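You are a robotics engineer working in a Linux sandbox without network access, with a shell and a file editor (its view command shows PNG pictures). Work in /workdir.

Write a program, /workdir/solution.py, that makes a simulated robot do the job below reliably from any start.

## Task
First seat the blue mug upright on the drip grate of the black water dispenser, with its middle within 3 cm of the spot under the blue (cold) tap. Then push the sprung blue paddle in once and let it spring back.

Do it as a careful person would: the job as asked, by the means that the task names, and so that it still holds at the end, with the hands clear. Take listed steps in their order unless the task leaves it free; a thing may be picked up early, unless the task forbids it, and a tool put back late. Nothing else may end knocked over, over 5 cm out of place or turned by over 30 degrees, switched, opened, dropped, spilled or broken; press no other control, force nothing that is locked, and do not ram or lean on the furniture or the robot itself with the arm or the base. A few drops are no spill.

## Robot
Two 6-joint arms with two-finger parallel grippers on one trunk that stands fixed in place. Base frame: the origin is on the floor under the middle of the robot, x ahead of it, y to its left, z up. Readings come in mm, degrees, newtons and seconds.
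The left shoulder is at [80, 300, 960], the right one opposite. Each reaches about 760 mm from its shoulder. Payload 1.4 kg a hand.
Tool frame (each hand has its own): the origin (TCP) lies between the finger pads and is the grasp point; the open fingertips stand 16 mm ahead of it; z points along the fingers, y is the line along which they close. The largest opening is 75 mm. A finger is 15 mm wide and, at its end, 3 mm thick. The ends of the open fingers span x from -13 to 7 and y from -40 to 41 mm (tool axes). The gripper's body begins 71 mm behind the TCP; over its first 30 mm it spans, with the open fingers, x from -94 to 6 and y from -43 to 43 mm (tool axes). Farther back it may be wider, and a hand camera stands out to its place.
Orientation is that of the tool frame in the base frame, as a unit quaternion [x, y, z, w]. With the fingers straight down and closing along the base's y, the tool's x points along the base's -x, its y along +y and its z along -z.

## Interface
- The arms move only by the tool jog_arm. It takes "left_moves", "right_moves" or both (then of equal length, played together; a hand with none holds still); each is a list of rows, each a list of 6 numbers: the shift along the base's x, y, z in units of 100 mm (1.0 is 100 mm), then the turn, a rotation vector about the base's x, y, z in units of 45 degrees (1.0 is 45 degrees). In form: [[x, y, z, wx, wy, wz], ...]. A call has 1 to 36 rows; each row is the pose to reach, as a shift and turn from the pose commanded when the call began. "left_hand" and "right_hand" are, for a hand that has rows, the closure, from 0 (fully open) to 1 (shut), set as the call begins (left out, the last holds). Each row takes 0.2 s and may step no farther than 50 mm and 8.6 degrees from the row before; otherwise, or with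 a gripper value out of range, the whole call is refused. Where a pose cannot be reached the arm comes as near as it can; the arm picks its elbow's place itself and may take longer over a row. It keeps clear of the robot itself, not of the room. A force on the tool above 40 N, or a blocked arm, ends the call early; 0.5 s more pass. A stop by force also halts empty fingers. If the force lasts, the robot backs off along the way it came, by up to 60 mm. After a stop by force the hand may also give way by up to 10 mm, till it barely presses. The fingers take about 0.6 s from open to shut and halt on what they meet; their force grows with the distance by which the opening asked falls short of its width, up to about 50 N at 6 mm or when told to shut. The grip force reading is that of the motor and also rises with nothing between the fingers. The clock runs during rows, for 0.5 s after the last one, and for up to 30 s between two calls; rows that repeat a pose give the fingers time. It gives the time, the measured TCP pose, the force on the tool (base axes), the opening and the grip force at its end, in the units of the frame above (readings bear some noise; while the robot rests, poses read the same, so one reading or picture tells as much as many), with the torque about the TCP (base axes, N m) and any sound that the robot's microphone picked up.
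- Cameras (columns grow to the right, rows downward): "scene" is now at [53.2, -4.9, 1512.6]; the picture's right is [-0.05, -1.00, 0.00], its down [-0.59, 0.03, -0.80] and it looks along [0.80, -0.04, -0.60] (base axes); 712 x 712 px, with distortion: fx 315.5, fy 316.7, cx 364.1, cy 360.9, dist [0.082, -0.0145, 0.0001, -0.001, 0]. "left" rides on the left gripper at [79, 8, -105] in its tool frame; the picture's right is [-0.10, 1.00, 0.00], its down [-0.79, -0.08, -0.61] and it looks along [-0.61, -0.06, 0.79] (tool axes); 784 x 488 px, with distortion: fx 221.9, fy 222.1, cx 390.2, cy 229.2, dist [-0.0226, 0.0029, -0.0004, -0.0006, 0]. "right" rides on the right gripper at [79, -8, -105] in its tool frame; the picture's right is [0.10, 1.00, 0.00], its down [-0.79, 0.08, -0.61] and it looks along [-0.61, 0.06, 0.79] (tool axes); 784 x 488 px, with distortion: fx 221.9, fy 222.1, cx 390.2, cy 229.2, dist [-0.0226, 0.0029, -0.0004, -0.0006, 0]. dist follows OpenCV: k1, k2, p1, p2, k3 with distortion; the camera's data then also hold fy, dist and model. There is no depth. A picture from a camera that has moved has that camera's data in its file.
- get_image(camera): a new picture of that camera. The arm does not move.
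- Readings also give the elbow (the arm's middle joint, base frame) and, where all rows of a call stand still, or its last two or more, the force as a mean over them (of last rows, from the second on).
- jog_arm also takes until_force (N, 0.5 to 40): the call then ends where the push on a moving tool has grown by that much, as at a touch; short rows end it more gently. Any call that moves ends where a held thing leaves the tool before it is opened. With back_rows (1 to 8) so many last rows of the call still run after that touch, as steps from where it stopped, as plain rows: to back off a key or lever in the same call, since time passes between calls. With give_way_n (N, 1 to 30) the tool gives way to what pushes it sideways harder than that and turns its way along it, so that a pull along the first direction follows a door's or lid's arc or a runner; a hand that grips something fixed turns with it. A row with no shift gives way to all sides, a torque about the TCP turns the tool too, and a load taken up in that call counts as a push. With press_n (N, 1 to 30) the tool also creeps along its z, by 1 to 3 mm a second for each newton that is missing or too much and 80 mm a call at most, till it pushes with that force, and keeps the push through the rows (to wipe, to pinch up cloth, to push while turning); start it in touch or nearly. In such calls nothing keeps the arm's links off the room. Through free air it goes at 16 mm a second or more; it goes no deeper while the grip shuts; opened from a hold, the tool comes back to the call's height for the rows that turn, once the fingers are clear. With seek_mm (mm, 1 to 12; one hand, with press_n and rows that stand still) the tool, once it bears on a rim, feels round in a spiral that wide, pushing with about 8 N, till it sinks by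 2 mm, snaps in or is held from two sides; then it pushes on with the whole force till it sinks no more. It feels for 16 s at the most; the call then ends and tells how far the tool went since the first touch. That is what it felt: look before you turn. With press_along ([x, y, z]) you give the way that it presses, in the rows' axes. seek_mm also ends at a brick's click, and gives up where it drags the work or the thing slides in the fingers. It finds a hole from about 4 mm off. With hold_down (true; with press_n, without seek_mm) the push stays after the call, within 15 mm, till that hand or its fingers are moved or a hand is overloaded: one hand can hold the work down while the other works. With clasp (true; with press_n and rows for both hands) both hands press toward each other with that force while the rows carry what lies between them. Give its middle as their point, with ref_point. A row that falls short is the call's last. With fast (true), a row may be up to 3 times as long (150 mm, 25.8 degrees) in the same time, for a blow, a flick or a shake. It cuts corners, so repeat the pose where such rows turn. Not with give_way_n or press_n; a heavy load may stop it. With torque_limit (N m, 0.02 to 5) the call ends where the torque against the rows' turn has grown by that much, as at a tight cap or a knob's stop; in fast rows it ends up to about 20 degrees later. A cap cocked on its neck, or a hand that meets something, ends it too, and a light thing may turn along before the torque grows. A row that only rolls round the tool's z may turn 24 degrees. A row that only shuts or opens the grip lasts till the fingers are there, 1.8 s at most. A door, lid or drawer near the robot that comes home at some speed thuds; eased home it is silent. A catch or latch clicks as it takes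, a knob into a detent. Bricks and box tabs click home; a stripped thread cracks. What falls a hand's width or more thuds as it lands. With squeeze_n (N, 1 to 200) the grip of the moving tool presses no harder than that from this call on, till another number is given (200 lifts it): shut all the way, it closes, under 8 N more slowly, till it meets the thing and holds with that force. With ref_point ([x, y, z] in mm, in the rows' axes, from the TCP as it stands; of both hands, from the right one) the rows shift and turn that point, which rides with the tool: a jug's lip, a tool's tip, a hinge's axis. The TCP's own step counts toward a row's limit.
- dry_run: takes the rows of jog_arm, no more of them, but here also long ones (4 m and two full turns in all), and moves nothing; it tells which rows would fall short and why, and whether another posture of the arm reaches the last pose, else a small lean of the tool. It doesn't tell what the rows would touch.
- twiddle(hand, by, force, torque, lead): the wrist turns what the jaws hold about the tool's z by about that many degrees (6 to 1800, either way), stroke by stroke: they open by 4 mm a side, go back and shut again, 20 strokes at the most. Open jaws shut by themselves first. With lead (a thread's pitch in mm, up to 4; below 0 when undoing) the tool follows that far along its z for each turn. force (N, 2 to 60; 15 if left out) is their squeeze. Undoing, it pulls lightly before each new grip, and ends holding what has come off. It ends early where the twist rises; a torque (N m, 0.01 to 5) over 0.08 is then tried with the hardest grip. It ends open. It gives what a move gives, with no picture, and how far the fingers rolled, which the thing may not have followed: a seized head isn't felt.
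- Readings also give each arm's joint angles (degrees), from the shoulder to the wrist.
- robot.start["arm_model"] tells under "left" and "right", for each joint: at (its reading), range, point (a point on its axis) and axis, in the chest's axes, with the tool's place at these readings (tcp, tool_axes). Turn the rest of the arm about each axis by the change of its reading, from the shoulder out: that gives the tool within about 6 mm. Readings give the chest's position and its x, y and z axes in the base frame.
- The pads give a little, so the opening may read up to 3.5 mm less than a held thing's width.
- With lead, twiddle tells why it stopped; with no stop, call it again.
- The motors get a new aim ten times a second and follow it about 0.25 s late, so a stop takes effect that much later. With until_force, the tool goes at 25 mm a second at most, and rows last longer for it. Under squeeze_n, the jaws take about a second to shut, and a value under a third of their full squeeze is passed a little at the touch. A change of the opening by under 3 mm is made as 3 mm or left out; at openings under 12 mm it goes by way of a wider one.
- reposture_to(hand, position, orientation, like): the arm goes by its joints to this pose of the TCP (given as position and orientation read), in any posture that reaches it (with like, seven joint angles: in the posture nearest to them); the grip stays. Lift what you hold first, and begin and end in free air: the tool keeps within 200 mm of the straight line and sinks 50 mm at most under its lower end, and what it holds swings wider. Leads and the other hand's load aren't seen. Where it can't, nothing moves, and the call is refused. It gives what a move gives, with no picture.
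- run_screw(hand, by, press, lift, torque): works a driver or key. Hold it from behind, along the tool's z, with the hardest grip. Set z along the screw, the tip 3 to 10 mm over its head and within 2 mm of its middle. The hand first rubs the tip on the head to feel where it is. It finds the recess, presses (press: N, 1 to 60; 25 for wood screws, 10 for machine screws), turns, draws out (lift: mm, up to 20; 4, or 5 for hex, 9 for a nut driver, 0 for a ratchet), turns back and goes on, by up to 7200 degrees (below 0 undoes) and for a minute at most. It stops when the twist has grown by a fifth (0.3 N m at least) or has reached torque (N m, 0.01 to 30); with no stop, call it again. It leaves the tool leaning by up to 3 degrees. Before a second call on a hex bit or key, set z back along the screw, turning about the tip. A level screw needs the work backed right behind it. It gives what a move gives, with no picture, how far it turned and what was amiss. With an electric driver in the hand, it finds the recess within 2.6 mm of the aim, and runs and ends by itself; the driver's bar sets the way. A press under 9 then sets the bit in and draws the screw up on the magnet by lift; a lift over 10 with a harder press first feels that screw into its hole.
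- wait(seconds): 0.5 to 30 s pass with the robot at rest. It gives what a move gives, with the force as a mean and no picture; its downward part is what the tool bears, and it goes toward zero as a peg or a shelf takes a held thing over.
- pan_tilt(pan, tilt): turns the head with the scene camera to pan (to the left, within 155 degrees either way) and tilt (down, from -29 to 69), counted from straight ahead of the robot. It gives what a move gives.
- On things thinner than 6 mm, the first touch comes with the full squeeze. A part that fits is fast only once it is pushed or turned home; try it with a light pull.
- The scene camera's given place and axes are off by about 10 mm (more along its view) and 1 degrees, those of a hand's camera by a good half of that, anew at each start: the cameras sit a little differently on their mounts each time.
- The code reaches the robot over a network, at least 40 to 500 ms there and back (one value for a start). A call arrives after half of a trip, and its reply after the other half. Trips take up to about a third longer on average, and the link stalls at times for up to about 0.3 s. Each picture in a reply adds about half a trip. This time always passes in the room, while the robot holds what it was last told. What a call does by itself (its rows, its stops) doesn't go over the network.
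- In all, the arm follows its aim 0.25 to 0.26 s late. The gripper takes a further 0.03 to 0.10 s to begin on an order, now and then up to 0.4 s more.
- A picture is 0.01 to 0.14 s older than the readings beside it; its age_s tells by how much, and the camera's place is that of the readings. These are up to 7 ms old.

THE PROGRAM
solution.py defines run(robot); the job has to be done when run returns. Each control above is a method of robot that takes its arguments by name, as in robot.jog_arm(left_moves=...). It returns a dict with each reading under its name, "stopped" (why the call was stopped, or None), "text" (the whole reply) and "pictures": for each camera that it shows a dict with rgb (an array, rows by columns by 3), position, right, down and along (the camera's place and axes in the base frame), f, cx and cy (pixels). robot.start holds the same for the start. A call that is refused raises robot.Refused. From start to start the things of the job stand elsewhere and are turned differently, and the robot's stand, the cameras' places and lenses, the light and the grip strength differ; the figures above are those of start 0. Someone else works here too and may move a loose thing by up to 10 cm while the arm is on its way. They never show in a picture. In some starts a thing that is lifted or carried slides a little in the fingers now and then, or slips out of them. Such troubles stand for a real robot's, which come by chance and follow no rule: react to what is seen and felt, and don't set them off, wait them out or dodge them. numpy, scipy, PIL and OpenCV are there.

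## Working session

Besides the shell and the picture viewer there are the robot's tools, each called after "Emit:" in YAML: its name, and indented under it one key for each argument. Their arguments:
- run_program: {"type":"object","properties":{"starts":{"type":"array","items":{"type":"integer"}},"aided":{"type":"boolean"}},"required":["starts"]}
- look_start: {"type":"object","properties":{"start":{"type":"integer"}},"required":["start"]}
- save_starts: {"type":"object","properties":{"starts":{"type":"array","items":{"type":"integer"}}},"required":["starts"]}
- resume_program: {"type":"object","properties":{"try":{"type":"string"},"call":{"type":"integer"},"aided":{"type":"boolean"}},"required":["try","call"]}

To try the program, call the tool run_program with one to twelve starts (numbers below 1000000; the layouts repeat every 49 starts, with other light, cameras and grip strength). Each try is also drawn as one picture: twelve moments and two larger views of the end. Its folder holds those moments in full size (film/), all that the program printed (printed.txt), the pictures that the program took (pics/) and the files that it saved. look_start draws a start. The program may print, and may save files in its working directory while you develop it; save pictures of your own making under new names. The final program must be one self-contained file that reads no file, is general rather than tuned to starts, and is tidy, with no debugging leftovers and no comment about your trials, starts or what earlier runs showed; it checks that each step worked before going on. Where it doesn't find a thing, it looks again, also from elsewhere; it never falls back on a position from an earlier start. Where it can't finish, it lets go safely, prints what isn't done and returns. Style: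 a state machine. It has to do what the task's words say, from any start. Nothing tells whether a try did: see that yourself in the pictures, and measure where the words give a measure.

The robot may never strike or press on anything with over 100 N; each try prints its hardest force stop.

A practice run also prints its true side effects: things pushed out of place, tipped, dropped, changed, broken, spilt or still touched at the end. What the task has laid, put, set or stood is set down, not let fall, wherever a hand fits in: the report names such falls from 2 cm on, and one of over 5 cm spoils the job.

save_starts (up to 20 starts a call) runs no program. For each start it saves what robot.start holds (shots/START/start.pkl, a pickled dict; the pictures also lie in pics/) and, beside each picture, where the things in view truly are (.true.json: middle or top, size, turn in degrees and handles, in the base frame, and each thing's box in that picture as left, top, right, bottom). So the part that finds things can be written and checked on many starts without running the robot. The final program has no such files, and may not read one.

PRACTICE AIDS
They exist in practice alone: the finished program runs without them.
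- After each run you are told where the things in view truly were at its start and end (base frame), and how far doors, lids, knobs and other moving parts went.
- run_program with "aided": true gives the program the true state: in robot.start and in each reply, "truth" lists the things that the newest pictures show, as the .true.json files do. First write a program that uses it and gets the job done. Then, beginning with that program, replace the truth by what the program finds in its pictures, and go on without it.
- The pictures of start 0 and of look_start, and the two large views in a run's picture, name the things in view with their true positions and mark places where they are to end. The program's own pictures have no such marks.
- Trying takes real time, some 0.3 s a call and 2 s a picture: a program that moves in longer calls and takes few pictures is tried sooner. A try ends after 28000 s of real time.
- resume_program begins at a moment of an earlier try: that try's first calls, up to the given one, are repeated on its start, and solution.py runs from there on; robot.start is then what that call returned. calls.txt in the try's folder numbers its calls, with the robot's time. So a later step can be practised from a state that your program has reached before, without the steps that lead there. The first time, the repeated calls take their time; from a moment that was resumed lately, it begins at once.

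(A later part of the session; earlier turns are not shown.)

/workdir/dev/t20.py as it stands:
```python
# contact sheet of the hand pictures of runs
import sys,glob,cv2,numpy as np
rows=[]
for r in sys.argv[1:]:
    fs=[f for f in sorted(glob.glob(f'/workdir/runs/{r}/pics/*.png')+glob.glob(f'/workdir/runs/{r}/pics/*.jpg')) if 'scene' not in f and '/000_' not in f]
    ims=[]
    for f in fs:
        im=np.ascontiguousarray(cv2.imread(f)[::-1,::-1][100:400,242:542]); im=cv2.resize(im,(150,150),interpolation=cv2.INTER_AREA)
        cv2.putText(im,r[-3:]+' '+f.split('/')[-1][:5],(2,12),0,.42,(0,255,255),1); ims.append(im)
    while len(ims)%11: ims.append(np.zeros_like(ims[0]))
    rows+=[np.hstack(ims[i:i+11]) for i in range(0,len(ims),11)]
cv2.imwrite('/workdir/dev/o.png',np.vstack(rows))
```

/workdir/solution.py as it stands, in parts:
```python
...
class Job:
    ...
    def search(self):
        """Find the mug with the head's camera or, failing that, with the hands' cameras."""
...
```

View /workdir/dev/o.png

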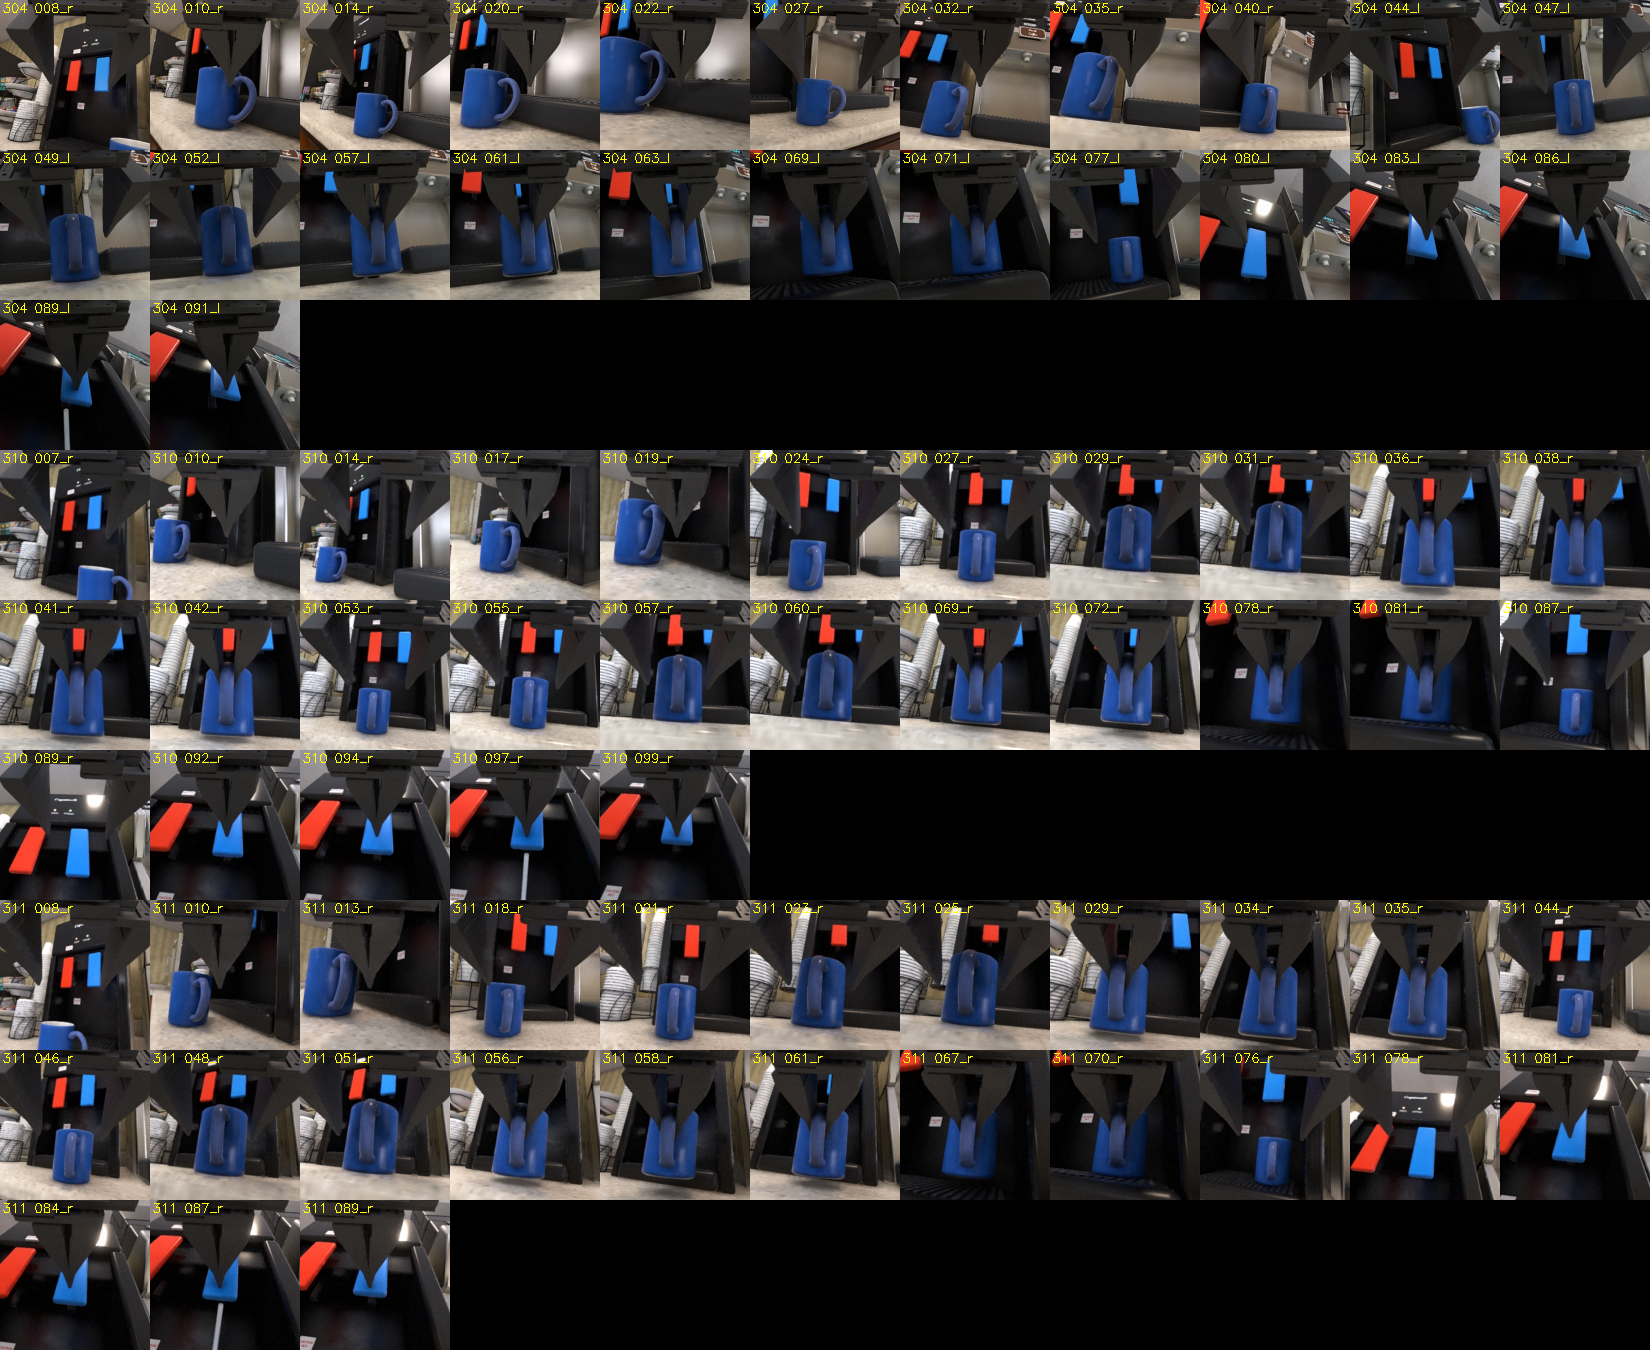

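Emit:
run_program:
  starts: [313,314,317,318,319,322,326,329,332,335,345,347]

```text
start 313: the program ran to its end; ended at 142 s after 101 calls; force stops 0; side effects: none; picture: runs/050_start313/film.png
truly, at the start (base frame, mm): mug middle [577.0, -185.0, 981.0], turned -93.0 degrees; cold water drip grate top [768.0, 10.0, 973.0], turned -93.0 degrees; cold water paddle middle [714.0, 13.0, 1197.0], turned to -0.0 degrees (shut 0.0, open 9.0); coffee drawer middle [754.0, -260.0, 768.0], slid to 0.0 (shut 0.0, open 360.0); cup lid middle [768.0, 345.0, 944.0], turned 94.0 degrees; cup lid middle [768.0, 345.0, 953.0], turned 19.0 degrees; cup lid middle [768.0, 345.0, 962.0], turned 131.0 degrees; cup lid middle [768.0, 345.0, 971.0], turned 77.0 degrees; cup lid middle [768.0, 345.0, 980.0], turned 164.0 degrees; cup lid middle [768.0, 345.0, 989.0], turned -163.0 degrees; cup lid middle [768.0, 345.0, 997.0], turned -62.0 degrees; cup lid middle [768.0, 345.0, 1006.0], turned -162.0 degrees; cup lid middle [768.0, 345.0, 1015.0], turned -137.0 degrees; cup lid middle [768.0, 345.0, 1024.0], turned 124.0 degrees; cup lid middle [768.0, 345.0, 1033.0], turned -133.0 degrees; cup lid middle [768.0, 345.0, 1042.0], turned 96.0 degrees
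truly, at the end (base frame, mm): mug middle [753.0, 16.0, 1021.0], turned -158.0 degrees; cold water drip grate top [768.0, 10.0, 973.0], turned -93.0 degrees; cold water paddle middle [714.0, 13.0, 1197.0], turned to -0.0 degrees (shut 0.0, open 9.0); stirrer pot middle [722.0, -577.0, 1001.0], turned -113.0 degrees
truly, parts that move: cold water paddle turns from 0 (shut) to 9 (open) degrees: -0 at the start, -0 to 8.8 on the way, -0 at the end; coffee drawer slides from 0 (shut) to 360 (open) mm: 0 at the start, 0 to 0 on the way, 0 at the end; hot water paddle turns from 0 (shut) to 9 (open) degrees: -0 at the start, -0 to -0 on the way, -0 at the end; hot water safety key slides from 0 (shut) to 3 (open) mm: -0 at the start, -0 to -0 on the way, -0 at the end; carafe regular key slides from 0 (shut) to 3 (open) mm: -0 at the start, -0 to -0 on the way, -0 at the end; large regular key slides from 0 (shut) to 3 (open) mm: -0 at the start, -0 to -0 on the way, -0 at the end; small regular key slides from 0 (shut) to 3 (open) mm: -0 at the start, -0 to -0 on the way, -0 at the end; coffee stop key slides from 0 (shut) to 3 (open) mm: -0 at the start, -0 to -0 on the way, -0 at the end
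Move interrupted (too far for the right hand).
Done: the mug stands under the cold tap, and the paddle was pushed once.

start 314: the program ran to its end; ended at 90 s after 62 calls; force stops 0; side effects: none; picture: runs/050_start314/film.png
truly, at the start (base frame, mm): mug middle [610.0, -201.0, 974.0], turned -90.0 degrees; cold water drip grate top [792.0, 141.0, 966.0], turned -90.0 degrees; cold water paddle middle [738.0, 141.0, 1190.0], turned to -0.0 degrees (shut 0.0, open 9.0); cup drawer middle [793.0, 313.0, 761.0], slid to 0.0 (shut 0.0, open 360.0); cup lid middle [774.0, 475.0, 937.0], turned 98.0 degrees; cup lid middle [774.0, 475.0, 946.0], turned 22.0 degrees; cup lid middle [774.0, 475.0, 955.0], turned 134.0 degrees; stirrer pot middle [778.0, -448.0, 994.0], turned -110.0 degrees; cup lid middle [774.0, 475.0, 964.0], turned 81.0 degrees; cup lid middle [774.0, 475.0, 973.0], turned 167.0 degrees; cup lid middle [774.0, 475.0, 982.0], turned -160.0 degrees; stirrer middle [774.0, -463.0, 995.0], turned 117.0 degrees; cup lid middle [774.0, 475.0, 991.0], turned -59.0 degrees; cup lid middle [774.0, 475.0, 1000.0], turned -159.0 degrees; cup lid middle [774.0, 475.0, 1008.0], turned -134.0 degrees; cup lid middle [774.0, 475.0, 1017.0], turned 127.0 degrees
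truly, at the end (base frame, mm): mug middle [781.0, 140.0, 1014.0], turned 179.0 degrees; cold water drip grate top [792.0, 141.0, 966.0], turned -90.0 degrees; cold water paddle middle [738.0, 141.0, 1190.0], turned to -0.0 degrees (shut 0.0, open 9.0)
truly, parts that move: cold water paddle turns from 0 (shut) to 9 (open) degrees: -0 at the start, -0 to 9 on the way, -0 at the end; cup drawer slides from 0 (shut) to 360 (open) mm: 0 at the start, 0 to 0 on the way, 0 at the end; coffee drawer slides from 0 (shut) to 360 (open) mm: 0 at the start, 0 to 0 on the way, 0 at the end; hot water paddle turns from 0 (shut) to 9 (open) degrees: -0 at the start, -0 to -0 on the way, -0 at the end; hot water safety key slides from 0 (shut) to 3 (open) mm: -0 at the start, -0 to -0 on the way, -0 at the end; carafe regular key slides from 0 (shut) to 3 (open) mm: -0 at the start, -0 to -0 on the way, -0 at the end; large regular key slides from 0 (shut) to 3 (open) mm: -0 at the start, -0 to -0 on the way, -0 at the end; small regular key slides from 0 (shut) to 3 (open) mm: -0 at the start, -0 to -0 on the way, -0 at the end
Done: the mug stands under the cold tap, and the paddle was pushed once.

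start 317: the program ran to its end; ended at 71 s after 53 calls; force stops 0; side effects: none; picture: runs/050_start317/film.png
truly, at the start (base frame, mm): mug middle [521.0, -8.0, 972.0], turned -88.0 degrees; cold water drip grate top [625.0, -78.0, 965.0], turned -88.0 degrees; cold water paddle middle [571.0, -80.0, 1188.0], turned to -0.0 degrees (shut 0.0, open 9.0); cup lid middle [594.0, 255.0, 935.0], turned 100.0 degrees; cup lid middle [594.0, 255.0, 944.0], turned 24.0 degrees; cup lid middle [594.0, 255.0, 953.0], turned 136.0 degrees; cup lid middle [594.0, 255.0, 962.0], turned 83.0 degrees; cup lid middle [594.0, 255.0, 971.0], turned 169.0 degrees; cup lid middle [594.0, 255.0, 980.0], turned -158.0 degrees; cup lid middle [594.0, 255.0, 989.0], turned -57.0 degrees; cup lid middle [594.0, 255.0, 998.0], turned -157.0 degrees; cup lid middle [594.0, 255.0, 1007.0], turned -131.0 degrees; cup lid middle [594.0, 255.0, 1016.0], turned 130.0 degrees; cup lid middle [594.0, 255.0, 1024.0], turned -128.0 degrees; cup lid middle [594.0, 255.0, 1033.0], turned 101.0 degrees; cup lid middle [594.0, 255.0, 1042.0], turned 173.0 degrees
truly, at the end (base frame, mm): mug middle [613.0, -76.0, 1012.0], turned -168.0 degrees; cold water drip grate top [625.0, -78.0, 965.0], turned -88.0 degrees; cold water paddle middle [571.0, -80.0, 1188.0], turned to -0.0 degrees (shut 0.0, open 9.0); creamer cup middle [635.0, 487.0, 1000.0], turned 120.0 degrees; cup lid middle [594.0, 255.0, 1078.0], turned -23.0 degrees; cup lid middle [594.0, 255.0, 1069.0], turned -170.0 degrees; cup lid middle [594.0, 255.0, 1060.0], turned -167.0 degrees; cup lid middle [594.0, 255.0, 1051.0], turned 60.0 degrees; cup lid middle [594.0, 255.0, 1042.0], turned 173.0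 degrees; cup lid middle [594.0, 255.0, 1033.0], turned 101.0 degrees; creamer cup middle [634.0, 524.0, 995.0], turned 2.0 degrees; cup lid middle [594.0, 255.0, 1024.0], turned -128.0 degrees; cup lid middle [594.0, 255.0, 1016.0], turned 130.0 degrees; cup lid middle [594.0, 255.0, 1007.0], turned -131.0 degrees; cup lid middle [594.0, 255.0, 998.0], turned -157.0 degrees; cup lid middle [594.0, 255.0, 989.0], turned -57.0 degrees
truly, parts that move: cold water paddle turns from 0 (shut) to 9 (open) degrees: -0 at the start, -0 to 9 on the way, -0 at the end; hot water paddle turns from 0 (shut) to 9 (open) degrees: -0 at the start, -0 to -0 on the way, -0 at the end; hot water safety key slides from 0 (shut) to 3 (open) mm: -0 at the start, -0 to -0 on the way, -0 at the end; cup drawer slides from 0 (shut) to 360 (open) mm: 0 at the start, 0 to 0 on the way, 0 at the end; carafe regular key slides from 0 (shut) to 3 (open) mm: -0 at the start, -0 to -0 on the way, -0 at the end; large regular key slides from 0 (shut) to 3 (open) mm: -0 at the start, -0 to -0 on the way, -0 at the end
Done: the mug stands under the cold tap, and the paddle was pushed once.

start 318: the program ran to its end; ended at 86 s after 54 calls; force stops 0; side effects: none; picture: runs/050_start318/film.png
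truly, at the start (base frame, mm): mug middle [577.0, -238.0, 964.0], turned -89.0 degrees; cold water drip grate top [674.0, -152.0, 956.0], turned -89.0 degrees; cold water paddle middle [620.0, -153.0, 1180.0], turned to -0.0 degrees (shut 0.0, open 9.0); cup lid middle [650.0, 182.0, 927.0], turned 99.0 degrees; cup lid middle [650.0, 182.0, 936.0], turned 23.0 degrees; cup lid middle [650.0, 182.0, 945.0], turned 135.0 degrees; cup lid middle [650.0, 182.0, 954.0], turned 82.0 degrees; cup lid middle [650.0, 182.0, 963.0], turned 168.0 degrees; cup lid middle [650.0, 182.0, 972.0], turned -159.0 degrees; cup lid middle [650.0, 182.0, 981.0], turned -58.0 degrees; cup lid middle [650.0, 182.0, 990.0], turned -158.0 degrees; cup lid middle [650.0, 182.0, 998.0], turned -132.0 degrees; cup lid middle [650.0, 182.0, 1007.0], turned 129.0 degrees; cup lid middle [650.0, 182.0, 1016.0], turned -129.0 degrees; cup lid middle [650.0, 182.0, 1025.0], turned 100.0 degrees; cup lid middle [650.0, 182.0, 1034.0], turned 172.0 degrees
truly, at the end (base frame, mm): mug middle [671.0, -153.0, 1004.0], turned -170.0 degrees; cold water drip grate top [674.0, -152.0, 956.0], turned -89.0 degrees; cold water paddle middle [620.0, -153.0, 1180.0], turned to -0.0 degrees (shut 0.0, open 9.0); tea sachet middle [603.0, 671.0, 957.0], turned -89.0 degrees; tea sachet middle [608.0, 672.0, 957.0], turned -89.0 degrees; tea sachet middle [612.0, 671.0, 957.0], turned -89.0 degrees; creamer cup middle [695.0, 449.0, 987.0], turned 1.0 degrees; creamer cup middle [695.0, 412.0, 992.0], turned 119.0 degrees; tea sachet middle [617.0, 672.0, 957.0], turned -89.0 degrees; creamer cup middle [700.0, 492.0, 991.0], turned -20.0 degrees; creamer cup middle [709.0, 471.0, 1011.0], turned -68.0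 degrees; carafe regular key middle [622.0, -381.0, 1348.0], slid to -0.0 (shut 0.0, open 3.0); sugar packet middle [723.0, 459.0, 1158.0], turned -14.0 degrees; cinnamon packet middle [725.0, 424.0, 1161.0], turned -11.0 degrees; creamer cup middle [725.0, 388.0, 988.0], turned -13.0 degrees; creamer cup middle [727.0, 428.0, 978.0], turned -95.0 degrees
truly, parts that move: cold water paddle turns from 0 (shut) to 9 (open) degrees: -0 at the start, -0 to 9 on the way, -0 at the end; coffee drawer slides from 0 (shut) to 360 (open) mm: 0 at the start, 0 to 0 on the way, 0 at the end; carafe regular key slides from 0 (shut) to 3 (open) mm: -0 at the start, -0 to -0 on the way, -0 at the end; hot water paddle turns from 0 (shut) to 9 (open) degrees: -0 at the start, -0 to -0 on the way, -0 at the end; hot water safety key slides from 0 (shut) to 3 (open) mm: -0 at the start, -0 to -0 on the way, -0 at the end; large regular key slides from 0 (shut) to 3 (open) mm: -0 at the start, -0 to -0 on the way, -0 at the end; coffee stop key slides from 0 (shut) to 3 (open) mm: -0 at the start, -0 to -0 on the way, -0 at the end; small regular key slides from 0 (shut) to 3 (open) mm: -0 at the start, -0 to -0 on the way, -0 at the end
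Done: the mug stands under the cold tap, and the paddle was pushed once.

start 319: the program ran to its end; ended at 162 s after 105 calls; force stops 0; side effects: none; picture: runs/050_start319/film.png
truly, at the start (base frame, mm): mug middle [687.0, -97.0, 974.0], turned -85.0 degrees; cold water drip grate top [818.0, 231.0, 966.0], turned -85.0 degrees; cold water paddle middle [764.0, 227.0, 1190.0], turned to -0.0 degrees (shut 0.0, open 9.0); cup drawer middle [805.0, 403.0, 761.0], slid to 0.0 (shut 0.0, open 360.0)
truly, at the end (base frame, mm): mug middle [797.0, 237.0, 1014.0], turned 175.0 degrees; cold water drip grate top [818.0, 231.0, 966.0], turned -85.0 degrees; cold water paddle middle [764.0, 227.0, 1190.0], turned to -0.0 degrees (shut 0.0, open 9.0)
truly, parts that move: cold water paddle turns from 0 (shut) to 9 (open) degrees: -0 at the start, -0 to 9 on the way, -0 at the end; cup drawer slides from 0 (shut) to 360 (open) mm: 0 at the start, 0 to 0 on the way, 0 at the end; hot water paddle turns from 0 (shut) to 9 (open) degrees: -0 at the start, -0 to -0 on the way, -0 at the end; hot water safety key slides from 0 (shut) to 3 (open) mm: -0 at the start, -0 to -0 on the way, -0 at the end; carafe regular key slides from 0 (shut) to 3 (open) mm: -0 at the start, -0 to -0 on the way, -0 at the end; large regular key slides from 0 (shut) to 3 (open) mm: -0 at the start, -0 to -0 on the way, -0 at the end; coffee drawer slides from 0 (shut) to 360 (open) mm: 0 at the start, 0 to 0 on the way, 0 at the end; small regular key slides from 0 (shut) to 3 (open) mm: -0 at the start, -0 to -0 on the way, -0 at the end
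Done: the mug stands under the cold tap, and the paddle was pushed once.

start 322: the program ran to its end; ended at 93 s after 57 calls; force stops 0; side effects: none; picture: runs/050_start322/film.png
truly, at the start (base frame, mm): mug middle [606.0, -160.0, 972.0], turned -91.0 degrees; cold water drip grate top [733.0, -52.0, 965.0], turned -91.0 degrees; cold water paddle middle [679.0, -51.0, 1188.0], turned to -0.0 degrees (shut 0.0, open 9.0); cup lid middle [723.0, 282.0, 936.0], turned 96.0 degrees; cup lid middle [723.0, 282.0, 945.0], turned 20.0 degrees; cup lid middle [723.0, 282.0, 953.0], turned 133.0 degrees; cup lid middle [723.0, 282.0, 962.0], turned 79.0 degrees; cup lid middle [723.0, 282.0, 971.0], turned 165.0 degrees; cup lid middle [723.0, 282.0, 980.0], turned -161.0 degrees; cup lid middle [723.0, 282.0, 989.0], turned -61.0 degrees; cup lid middle [723.0, 282.0, 998.0], turned -160.0 degrees; cup lid middle [723.0, 282.0, 1007.0], turned -135.0 degrees; cup lid middle [723.0, 282.0, 1016.0], turned 126.0 degrees; cup lid middle [723.0, 282.0, 1025.0], turned -131.0 degrees; cup lid middle [723.0, 282.0, 1034.0], turned 98.0 degrees; coffee drawer middle [727.0, -323.0, 759.0], slid to 0.0 (shut 0.0, open 360.0)
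truly, at the end (base frame, mm): mug middle [726.0, -49.0, 1012.0], turned -171.0 degrees; cold water drip grate top [733.0, -52.0, 965.0], turned -91.0 degrees; cold water paddle middle [679.0, -51.0, 1188.0], turned to -0.0 degrees (shut 0.0, open 9.0); stirrer pot middle [706.0, -640.0, 992.0], turned -111.0 degrees; stirrer middle [702.0, -655.0, 994.0], turned 116.0 degrees; stirrer middle [707.0, -671.0, 998.0], turned 97.0 degrees; cup lid middle [723.0, 282.0, 1078.0], turned -27.0 degrees; cup lid middle [723.0, 282.0, 1069.0], turned -174.0 degrees; cup lid middle [723.0, 282.0, 1060.0], turned -170.0 degrees; cup lid middle [723.0, 282.0, 1051.0], turned 56.0 degrees; cup lid middle [723.0, 282.0, 1042.0], turned 169.0 degrees; carafe decaf key middle [666.0, -498.0, 1357.0], slid to -0.0 (shut 0.0, open 3.0); cup lid middle [723.0, 282.0, 1034.0], turned 98.0 degrees; cup lid middle [723.0, 282.0, 1025.0], turned -131.0 degrees; cup lid middle [723.0, 282.0, 1016.0], turned 126.0 degrees; cup lid middle [723.0, 282.0, 1007.0], turned -135.0 degrees
truly, parts that move: cold water paddle turns from 0 (shut) to 9 (open) degrees: -0 at the start, -0 to 8.7 on the way, -0 at the end; coffee drawer slides from 0 (shut) to 360 (open) mm: 0 at the start, 0 to 0 on the way, 0 at the end; carafe decaf key slides from 0 (shut) to 3 (open) mm: -0 at the start, -0 to -0 on the way, -0 at the end; hot water paddle turns from 0 (shut) to 9 (open) degrees: -0 at the start, -0 to -0 on the way, -0 at the end; hot water safety key slides from 0 (shut) to 3 (open) mm: -0 at the start, -0 to -0 on the way, -0 at the end; carafe regular key slides from 0 (shut) to 3 (open) mm: -0 at the start, -0 to -0 on the way, -0 at the end; large regular key slides from 0 (shut) to 3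 (open) mm: -0 at the start, -0 to -0 on the way, -0 at the end; small regular key slides from 0 (shut) to 3 (open) mm: -0 at the start, -0 to -0 on the way, -0 at the end
Done: the mug stands under the cold tap, and the paddle was pushed once.

start 326: the program ran to its end; ended at 115 s after 89 calls; force stops 0; side effects: none; picture: runs/050_start326/film.png
truly, at the start (base frame, mm): mug middle [603.0, -169.0, 968.0], turned -93.0 degrees; cold water drip grate top [770.0, 6.0, 961.0], turned -93.0 degrees; cold water paddle middle [716.0, 8.0, 1184.0], turned to -0.0 degrees (shut 0.0, open 9.0); cup lid middle [768.0, 340.0, 931.0], turned 95.0 degrees; cup lid middle [768.0, 340.0, 940.0], turned 19.0 degrees; cup lid middle [768.0, 340.0, 949.0], turned 131.0 degrees; cup lid middle [768.0, 340.0, 958.0], turned 78.0 degrees; cup lid middle [768.0, 340.0, 967.0], turned 164.0 degrees; coffee drawer middle [758.0, -265.0, 755.0], slid to 0.0 (shut 0.0, open 360.0); cup lid middle [768.0, 340.0, 976.0], turned -163.0 degrees; cup lid middle [768.0, 340.0, 985.0], turned -62.0 degrees; cup lid middle [768.0, 340.0, 994.0], turned -162.0 degrees; cup lid middle [768.0, 340.0, 1003.0], turned -136.0 degrees; cup lid middle [768.0, 340.0, 1012.0], turned 125.0 degrees; cup lid middle [768.0, 340.0, 1020.0], turned -133.0 degrees; cup lid middle [768.0, 340.0, 1029.0], turned 96.0 degrees
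truly, at the end (base frame, mm): mug middle [753.0, 10.0, 1008.0], turned -162.0 degrees; cold water drip grate top [770.0, 6.0, 961.0], turned -93.0 degrees; cold water paddle middle [716.0, 8.0, 1184.0], turned to -0.0 degrees (shut 0.0, open 9.0)
truly, parts that move: cold water paddle turns from 0 (shut) to 9 (open) degrees: -0 at the start, -0 to 8.6 on the way, -0 at the end; coffee drawer slides from 0 (shut) to 360 (open) mm: 0 at the start, 0 to 0 on the way, 0 at the end; hot water paddle turns from 0 (shut) to 9 (open) degrees: -0 at the start, -0 to -0 on the way, -0 at the end; hot water safety key slides from 0 (shut) to 3 (open) mm: -0 at the start, -0 to -0 on the way, -0 at the end; carafe regular key slides from 0 (shut) to 3 (open) mm: -0 at the start, -0 to -0 on the way, -0 at the end; large regular key slides from 0 (shut) to 3 (open) mm: -0 at the start, -0 to -0 on the way, -0 at the end; small regular key slides from 0 (shut) to 3 (open) mm: -0 at the start, -0 to -0 on the way, -0 at the end; coffee stop key slides from 0 (shut) to 3 (open) mm: -0 at the start, -0 to -0 on the way, -0 at the end
Done: the mug stands under the cold tap, and the paddle was pushed once.

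start 329: the program ran to its end; ended at 77 s after 53 calls; force stops 0; side effects: none; picture: runs/050_start329/film.png
truly, at the start (base frame, mm): mug middle [624.0, -43.0, 981.0], turned -96.0 degrees; cold water drip grate top [721.0, -76.0, 974.0], turned -96.0 degrees; cold water paddle middle [667.0, -71.0, 1197.0], turned to -0.0 degrees (shut 0.0, open 9.0); cup lid middle [739.0, 258.0, 945.0], turned 91.0 degrees; cup lid middle [739.0, 258.0, 954.0], turned 16.0 degrees; cup lid middle [739.0, 258.0, 963.0], turned 128.0 degrees; cup lid middle [739.0, 258.0, 972.0], turned 74.0 degrees; cup lid middle [739.0, 258.0, 980.0], turned 160.0 degrees; cup lid middle [739.0, 258.0, 989.0], turned -166.0 degrees; cup lid middle [739.0, 258.0, 998.0], turned -66.0 degrees; cup lid middle [739.0, 258.0, 1007.0], turned -165.0 degrees; cup lid middle [739.0, 258.0, 1016.0], turned -140.0 degrees; cup lid middle [739.0, 258.0, 1025.0], turned 121.0 degrees; cup lid middle [739.0, 258.0, 1034.0], turned -136.0 degrees; cup lid middle [739.0, 258.0, 1043.0], turned 93.0 degrees; cup lid middle [739.0, 258.0, 1052.0], turned 164.0 degrees
truly, at the end (base frame, mm): mug middle [714.0, -73.0, 1021.0], turned -177.0 degrees; cold water drip grate top [721.0, -76.0, 974.0], turned -96.0 degrees; cold water paddle middle [667.0, -71.0, 1197.0], turned to -0.0 degrees (shut 0.0, open 9.0); stirrer pot middle [645.0, -660.0, 1001.0], turned -116.0 degrees; stirrer middle [640.0, -674.0, 1003.0], turned 111.0 degrees; carafe decaf key middle [617.0, -516.0, 1366.0], slid to -0.0 (shut 0.0, open 3.0); stirrer middle [643.0, -691.0, 1007.0], turned 92.0 degrees; coffee stop key middle [629.0, -406.0, 1374.0], slid to -0.0 (shut 0.0, open 3.0); stirrer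 middle [669.0, -679.0, 1007.0], turned 143.0 degrees; hot water key middle [629.0, -406.0, 1409.0], slid to -0.0 (shut 0.0, open 3.0)
truly, parts that move: cold water paddle turns from 0 (shut) to 9 (open) degrees: -0 at the start, -0 to 8.9 on the way, -0 at the end; coffee drawer slides from 0 (shut) to 360 (open) mm: 0 at the start, 0 to 0 on the way, 0 at the end; carafe decaf key slides from 0 (shut) to 3 (open) mm: -0 at the start, -0 to -0 on the way, -0 at the end; coffee stop key slides from 0 (shut) to 3 (open) mm: -0 at the start, -0 to -0 on the way, -0 at the end; hot water paddle turns from 0 (shut) to 9 (open) degrees: -0 at the start, -0 to -0 on the way, -0 at the end; hot water safety key slides from 0 (shut) to 3 (open) mm: -0 at the start, -0 to -0 on the way, -0 at the end; carafe regular key slides from 0 (shut) to 3 (open) mm: -0 at the start, -0 to -0 on the way, -0 at the end; large regular key slides from 0 (shut) to 3 (open) mm: -0 at the start, -0 to -0 on the way, -0 at the end
Done: the mug stands under the cold tap, and the paddle was pushed once.

start 332: the program ran to its end; ended at 125 s after 101 calls; force stops 0; side effects: none; picture: runs/050_start332/film.png
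truly, at the start (base frame, mm): mug middle [565.0, 128.0, 979.0], turned -96.0 degrees; cold water drip grate top [726.0, -68.0, 971.0], turned -96.0 degrees; cold water paddle middle [673.0, -63.0, 1195.0], turned to -0.0 degrees (shut 0.0, open 9.0); coffee drawer middle [699.0, -338.0, 766.0], slid to 0.0 (shut 0.0, open 360.0); cup lid middle [743.0, 266.0, 942.0], turned 92.0 degrees; cup lid middle [743.0, 266.0, 951.0], turned 16.0 degrees; cup lid middle [743.0, 266.0, 960.0], turned 128.0 degrees; cup lid middle [743.0, 266.0, 969.0], turned 75.0 degrees; cup lid middle [743.0, 266.0, 978.0], turned 161.0 degrees; cup lid middle [743.0, 266.0, 987.0], turned -166.0 degrees; cup lid middle [743.0, 266.0, 996.0], turned -65.0 degrees; cup lid middle [743.0, 266.0, 1004.0], turned -165.0 degrees; cup lid middle [743.0, 266.0, 1013.0], turned -139.0 degrees; cup lid middle [743.0, 266.0, 1022.0], turned 122.0 degrees; cup lid middle [743.0, 266.0, 1031.0], turned -136.0 degrees; cup lid middle [743.0, 266.0, 1040.0], turned 93.0 degrees
truly, at the end (base frame, mm): mug middle [717.0, -66.0, 1019.0], turned -176.0 degrees; cold water drip grate top [726.0, -68.0, 971.0], turned -96.0 degrees; cold water paddle middle [673.0, -63.0, 1195.0], turned to -0.0 degrees (shut 0.0, open 9.0); stirrer pot middle [652.0, -653.0, 999.0], turned -116.0 degrees; stirrer middle [647.0, -667.0, 1000.0], turned 111.0 degrees; carafe decaf key middle [624.0, -508.0, 1363.0], slid to -0.0 (shut 0.0, open 3.0); stirrer middle [651.0, -683.0, 1004.0], turned 92.0 degrees; coffee stop key middle [635.0, -399.0, 1371.0], slid to -0.0 (shut 0.0, open 3.0); stirrer middle [677.0, -671.0, 1004.0], turned 143.0 degrees; large decaf key middle [624.0, -508.0, 1392.0], slid to -0.0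 (shut 0.0, open 3.0)
truly, parts that move: cold water paddle turns from 0 (shut) to 9 (open) degrees: -0 at the start, -0 to 9 on the way, -0 at the end; coffee drawer slides from 0 (shut) to 360 (open) mm: 0 at the start, 0 to 0 on the way, 0 at the end; carafe decaf key slides from 0 (shut) to 3 (open) mm: -0 at the start, -0 to -0 on the way, -0 at the end; coffee stop key slides from 0 (shut) to 3 (open) mm: -0 at the start, -0 to -0 on the way, -0 at the end; large decaf key slides from 0 (shut) to 3 (open) mm: -0 at the start, -0 to -0 on the way, -0 at the end; hot water key slides from 0 (shut) to 3 (open) mm: -0 at the start, -0 to -0 on the way, -0 at the end; hot water paddle turns from 0 (shut) to 9 (open) degrees: -0 at the start, -0 to -0 on the way, -0 at the end; hot water safety key slides from 0 (shut) to 3 (open) mm: -0 at the start, -0 to -0 on the way, -0 at the end
Done: the mug stands under the cold tap, and the paddle was pushed once.

start 335: the program ran to its end; ended at 121 s after 98 calls; force stops 0; side effects: none; picture: runs/050_start335/film.png
truly, at the start (base frame, mm): mug middle [645.0, 76.0, 969.0], turned -83.0 degrees; cold water drip grate top [787.0, -49.0, 962.0], turned -83.0 degrees; cold water paddle middle [733.0, -56.0, 1185.0], turned to -0.0 degrees (shut 0.0, open 9.0); cup lid middle [730.0, 280.0, 933.0], turned 104.0 degrees; cup lid middle [730.0, 280.0, 941.0], turned 29.0 degrees; cup lid middle [730.0, 280.0, 950.0], turned 141.0 degrees; cup lid middle [730.0, 280.0, 959.0], turned 87.0 degrees; cup lid middle [730.0, 280.0, 968.0], turned 173.0 degrees; cup lid middle [730.0, 280.0, 977.0], turned -153.0 degrees; cup lid middle [730.0, 280.0, 986.0], turned -53.0 degrees; cup lid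 middle [730.0, 280.0, 995.0], turned -152.0 degrees; cup lid middle [730.0, 280.0, 1004.0], turned -127.0 degrees; cup lid middle [730.0, 280.0, 1013.0], turned 134.0 degrees; cup lid middle [730.0, 280.0, 1022.0], turned -123.0 degrees; cup lid middle [730.0, 280.0, 1030.0], turned 106.0 degrees; cup lid middle [730.0, 280.0, 1039.0], turned 177.0 degrees
truly, at the end (base frame, mm): mug middle [775.0, -56.0, 1009.0], turned -163.0 degrees; cold water drip grate top [787.0, -49.0, 962.0], turned -83.0 degrees; cold water paddle middle [733.0, -56.0, 1185.0], turned to -0.0 degrees (shut 0.0, open 9.0)
truly, parts that move: cold water paddle turns from 0 (shut) to 9 (open) degrees: -0 at the start, -0 to 8.5 on the way, -0 at the end; coffee drawer slides from 0 (shut) to 360 (open) mm: 0 at the start, 0 to 0 on the way, 0 at the end; hot water paddle turns from 0 (shut) to 9 (open) degrees: -0 at the start, -0 to -0 on the way, -0 at the end; hot water safety key slides from 0 (shut) to 3 (open) mm: -0 at the start, -0 to -0 on the way, -0 at the end; carafe regular key slides from 0 (shut) to 3 (open) mm: -0 at the start, -0 to -0 on the way, -0 at the end; large regular key slides from 0 (shut) to 3 (open) mm: -0 at the start, -0 to -0 on the way, -0 at the end; cup drawer slides from 0 (shut) to 360 (open) mm: 0 at the start, 0 to 0 on the way, 0 at the end; small regular key slides from 0 (shut) to 3 (open) mm: -0 at the start, -0 to -0 on the way, -0 at the end
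Done: the mug stands under the cold tap, and the paddle was pushed once.

start 345: the program ran to its end; ended at 124 s after 81 calls; force stops 1, the hardest at 40 N; side effects: none; picture: runs/050_start345/film.png
truly, at the start (base frame, mm): mug middle [660.0, -58.0, 971.0], turned -94.0 degrees; cold water drip grate top [817.0, 156.0, 963.0], turned -94.0 degrees; cold water paddle middle [763.0, 160.0, 1187.0], turned to -0.0 degrees (shut 0.0, open 9.0); stirrer pot middle [760.0, -430.0, 991.0], turned -114.0 degrees; stirrer middle [756.0, -445.0, 992.0], turned 113.0 degrees; stirrer middle [785.0, -448.0, 997.0], turned 145.0 degrees
truly, at the end (base frame, mm): mug middle [802.0, 164.0, 1011.0], turned 170.0 degrees; cold water drip grate top [817.0, 156.0, 963.0], turned -94.0 degrees; cold water paddle middle [763.0, 160.0, 1187.0], turned to -0.0 degrees (shut 0.0, open 9.0)
truly, parts that move: cold water paddle turns from 0 (shut) to 9 (open) degrees: -0 at the start, -0 to 8.7 on the way, -0 at the end; hot water paddle turns from 0 (shut) to 9 (open) degrees: -0 at the start, -0 to -0 on the way, -0 at the end; hot water safety key slides from 0 (shut) to 3 (open) mm: -0 at the start, -0 to -0 on the way, -0 at the end; carafe regular key slides from 0 (shut) to 3 (open) mm: -0 at the start, -0 to -0 on the way, -0 at the end; large regular key slides from 0 (shut) to 3 (open) mm: -0 at the start, -0 to -0 on the way, -0 at the end; small regular key slides from 0 (shut) to 3 (open) mm: -0 at the start, -0 to -0 on the way, -0 at the end; coffee drawer slides from 0 (shut) to 360 (open) mm: 0 at the start, 0 to 0 on the way, 0 at the end; coffee stop key slides from 0 (shut) to 3 (open) mm: -0 at the start, -0 to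 -0 on the way, -0 at the end
Push interrupted (stopped in row 8 (left hand): the force on the tool passed its limit at 40 N (the readings are from after the stop); the commanded pose is now the measured one).
Done: the mug stands under the cold tap, and the paddle was pushed once.

start 347: the program ran to its end; ended at 84 s after 54 calls; force stops 0; side effects: none; picture: runs/050_start347/film.png
truly, at the start (base frame, mm): mug middle [581.0, -44.0, 968.0], turned -88.0 degrees; cold water drip grate top [682.0, -123.0, 960.0], turned -88.0 degrees; cold water paddle middle [628.0, -125.0, 1184.0], turned to -0.0 degrees (shut 0.0, open 9.0); cup lid middle [654.0, 210.0, 931.0], turned 99.0 degrees; cup lid middle [654.0, 210.0, 940.0], turned 24.0 degrees; cup lid middle [654.0, 210.0, 949.0], turned 136.0 degrees; cup lid middle [654.0, 210.0, 958.0], turned 82.0 degrees; cup lid middle [654.0, 210.0, 967.0], turned 168.0 degrees; cup lid middle [654.0, 210.0, 976.0], turned -158.0 degrees; cup lid middle [654.0, 210.0, 985.0], turned -58.0 degrees; cup lid middle [654.0, 210.0, 994.0], turned -157.0 degrees; cup lid middle [654.0, 210.0, 1002.0], turned -132.0 degrees; cup lid middle [654.0, 210.0, 1011.0], turned 129.0 degrees; cup lid middle [654.0, 210.0, 1020.0], turned -128.0 degrees; cup lid middle [654.0, 210.0, 1029.0], turned 101.0 degrees; cup lid middle [654.0, 210.0, 1038.0], turned 172.0 degrees
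truly, at the end (base frame, mm): mug middle [670.0, -117.0, 1008.0], turned -168.0 degrees; cold water drip grate top [682.0, -123.0, 960.0], turned -88.0 degrees; cold water paddle middle [628.0, -125.0, 1184.0], turned to -0.0 degrees (shut 0.0, open 9.0); creamer cup middle [698.0, 441.0, 996.0], turned 120.0 degrees; creamer cup middle [697.0, 478.0, 991.0], turned 2.0 degrees; tea sachet middle [603.0, 699.0, 961.0], turned -88.0 degrees; creamer cup middle [702.0, 521.0, 995.0], turned -19.0 degrees; creamer cup middle [711.0, 500.0, 1015.0], turned -67.0 degrees; tea sachet middle [608.0, 700.0, 961.0], turned -88.0 degrees; cup lid middle [654.0, 210.0, 1074.0], turned -24.0 degrees; cup lid middle [654.0, 210.0, 1065.0], turned -171.0 degrees; tea sachet middle [612.0, 699.0, 961.0], turned -88.0 degrees; cup lid middle [654.0, 210.0, 1056.0], turned -167.0 degrees; cup lid middle [654.0, 210.0, 1047.0], turned 59.0 degrees; cup lid middle [654.0, 210.0, 1038.0], turned 172.0 degrees; cup lid middle [654.0, 210.0, 1029.0], turned 101.0 degrees
truly, parts that move: cold water paddle turns from 0 (shut) to 9 (open) degrees: -0 at the start, -0 to 9 on the way, -0 at the end; coffee drawer slides from 0 (shut) to 360 (open) mm: 0 at the start, 0 to 0 on the way, 0 at the end; hot water paddle turns from 0 (shut) to 9 (open) degrees: -0 at the start, -0 to -0 on the way, -0 at the end; hot water safety key slides from 0 (shut) to 3 (open) mm: -0 at the start, -0 to -0 on the way, -0 at the end; carafe regular key slides from 0 (shut) to 3 (open) mm: -0 at the start, -0 to -0 on the way, -0 at the end; cup drawer slides from 0 (shut) to 360 (open) mm: 0 at the start, 0 to 0 on the way, 0 at the end; large regular key slides from 0 (shut) to 3 (open) mm: -0 at the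 start, -0 to -0 on the way, -0 at the end; small regular key slides from 0 (shut) to 3 (open) mm: -0 at the start, -0 to -0 on the way, -0 at the end
Done: the mug stands under the cold tap, and the paddle was pushed once.
```

```bash
cd /workdir && for r in runs/050*; do echo $r $(ls $r/pics | grep -v json | grep -vc scene); done; sed -i 's/(150,150)/(116,116)/; s/%11/%14/; s/i:i+11/i:i+14/; s/len(ims),11/len(ims),14/' dev/t20.py; python3 dev/t20.py 050_start313 050_start319 050_start326; cp dev/o.png dev/o1.png; python3 dev/t20.py 050_start332 050_start335 050_start345; python3 - <<'E'
import glob,re
# a failed hold check is followed at once by a second picture from the same hand
for r in sorted(glob.glob('/workdir/runs/049*')+glob.glob('/workdir/runs/050*')):
    p=sorted({(int(m[1]),m[2]) for f in glob.glob(r+'/pics/*') if (m:=re.search(r'/(\d+)_(left|right)',f)) and int(m[1])})
    print(r[-3:],[a[0] for a,b in zip(p,p[1:]) if b[0]==a[0]+1 and a[1]==b[1]],end='; ')
E
echo; md5sum solution.py runs/050_start347/solution.py runs/049_start300/solution.py; grep -n 'open(\|pickle\|truth' solution.py
```

```text
runs/050_start313 32
runs/050_start314 21
runs/050_start317 19
runs/050_start318 19
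runs/050_start319 37
runs/050_start322 20
runs/050_start326 31
runs/050_start329 19
runs/050_start332 33
runs/050_start335 33
runs/050_start345 26
runs/050_start347 19
300 []; 301 []; 302 []; 303 []; 304 []; 305 []; 306 []; 307 []; 308 []; 309 []; 310 [41]; 311 [34]; 313 []; 314 []; 317 []; 318 []; 319 [71]; 322 []; 326 []; 329 []; 332 [29, 59]; 335 [33, 61]; 345 []; 347 []; 
cb4bbe27fc13c0407a17670c6444c34a  solution.py
cb4bbe27fc13c0407a17670c6444c34a  runs/050_start347/solution.py
cb4bbe27fc13c0407a17670c6444c34a  runs/049_start300/solution.py
```

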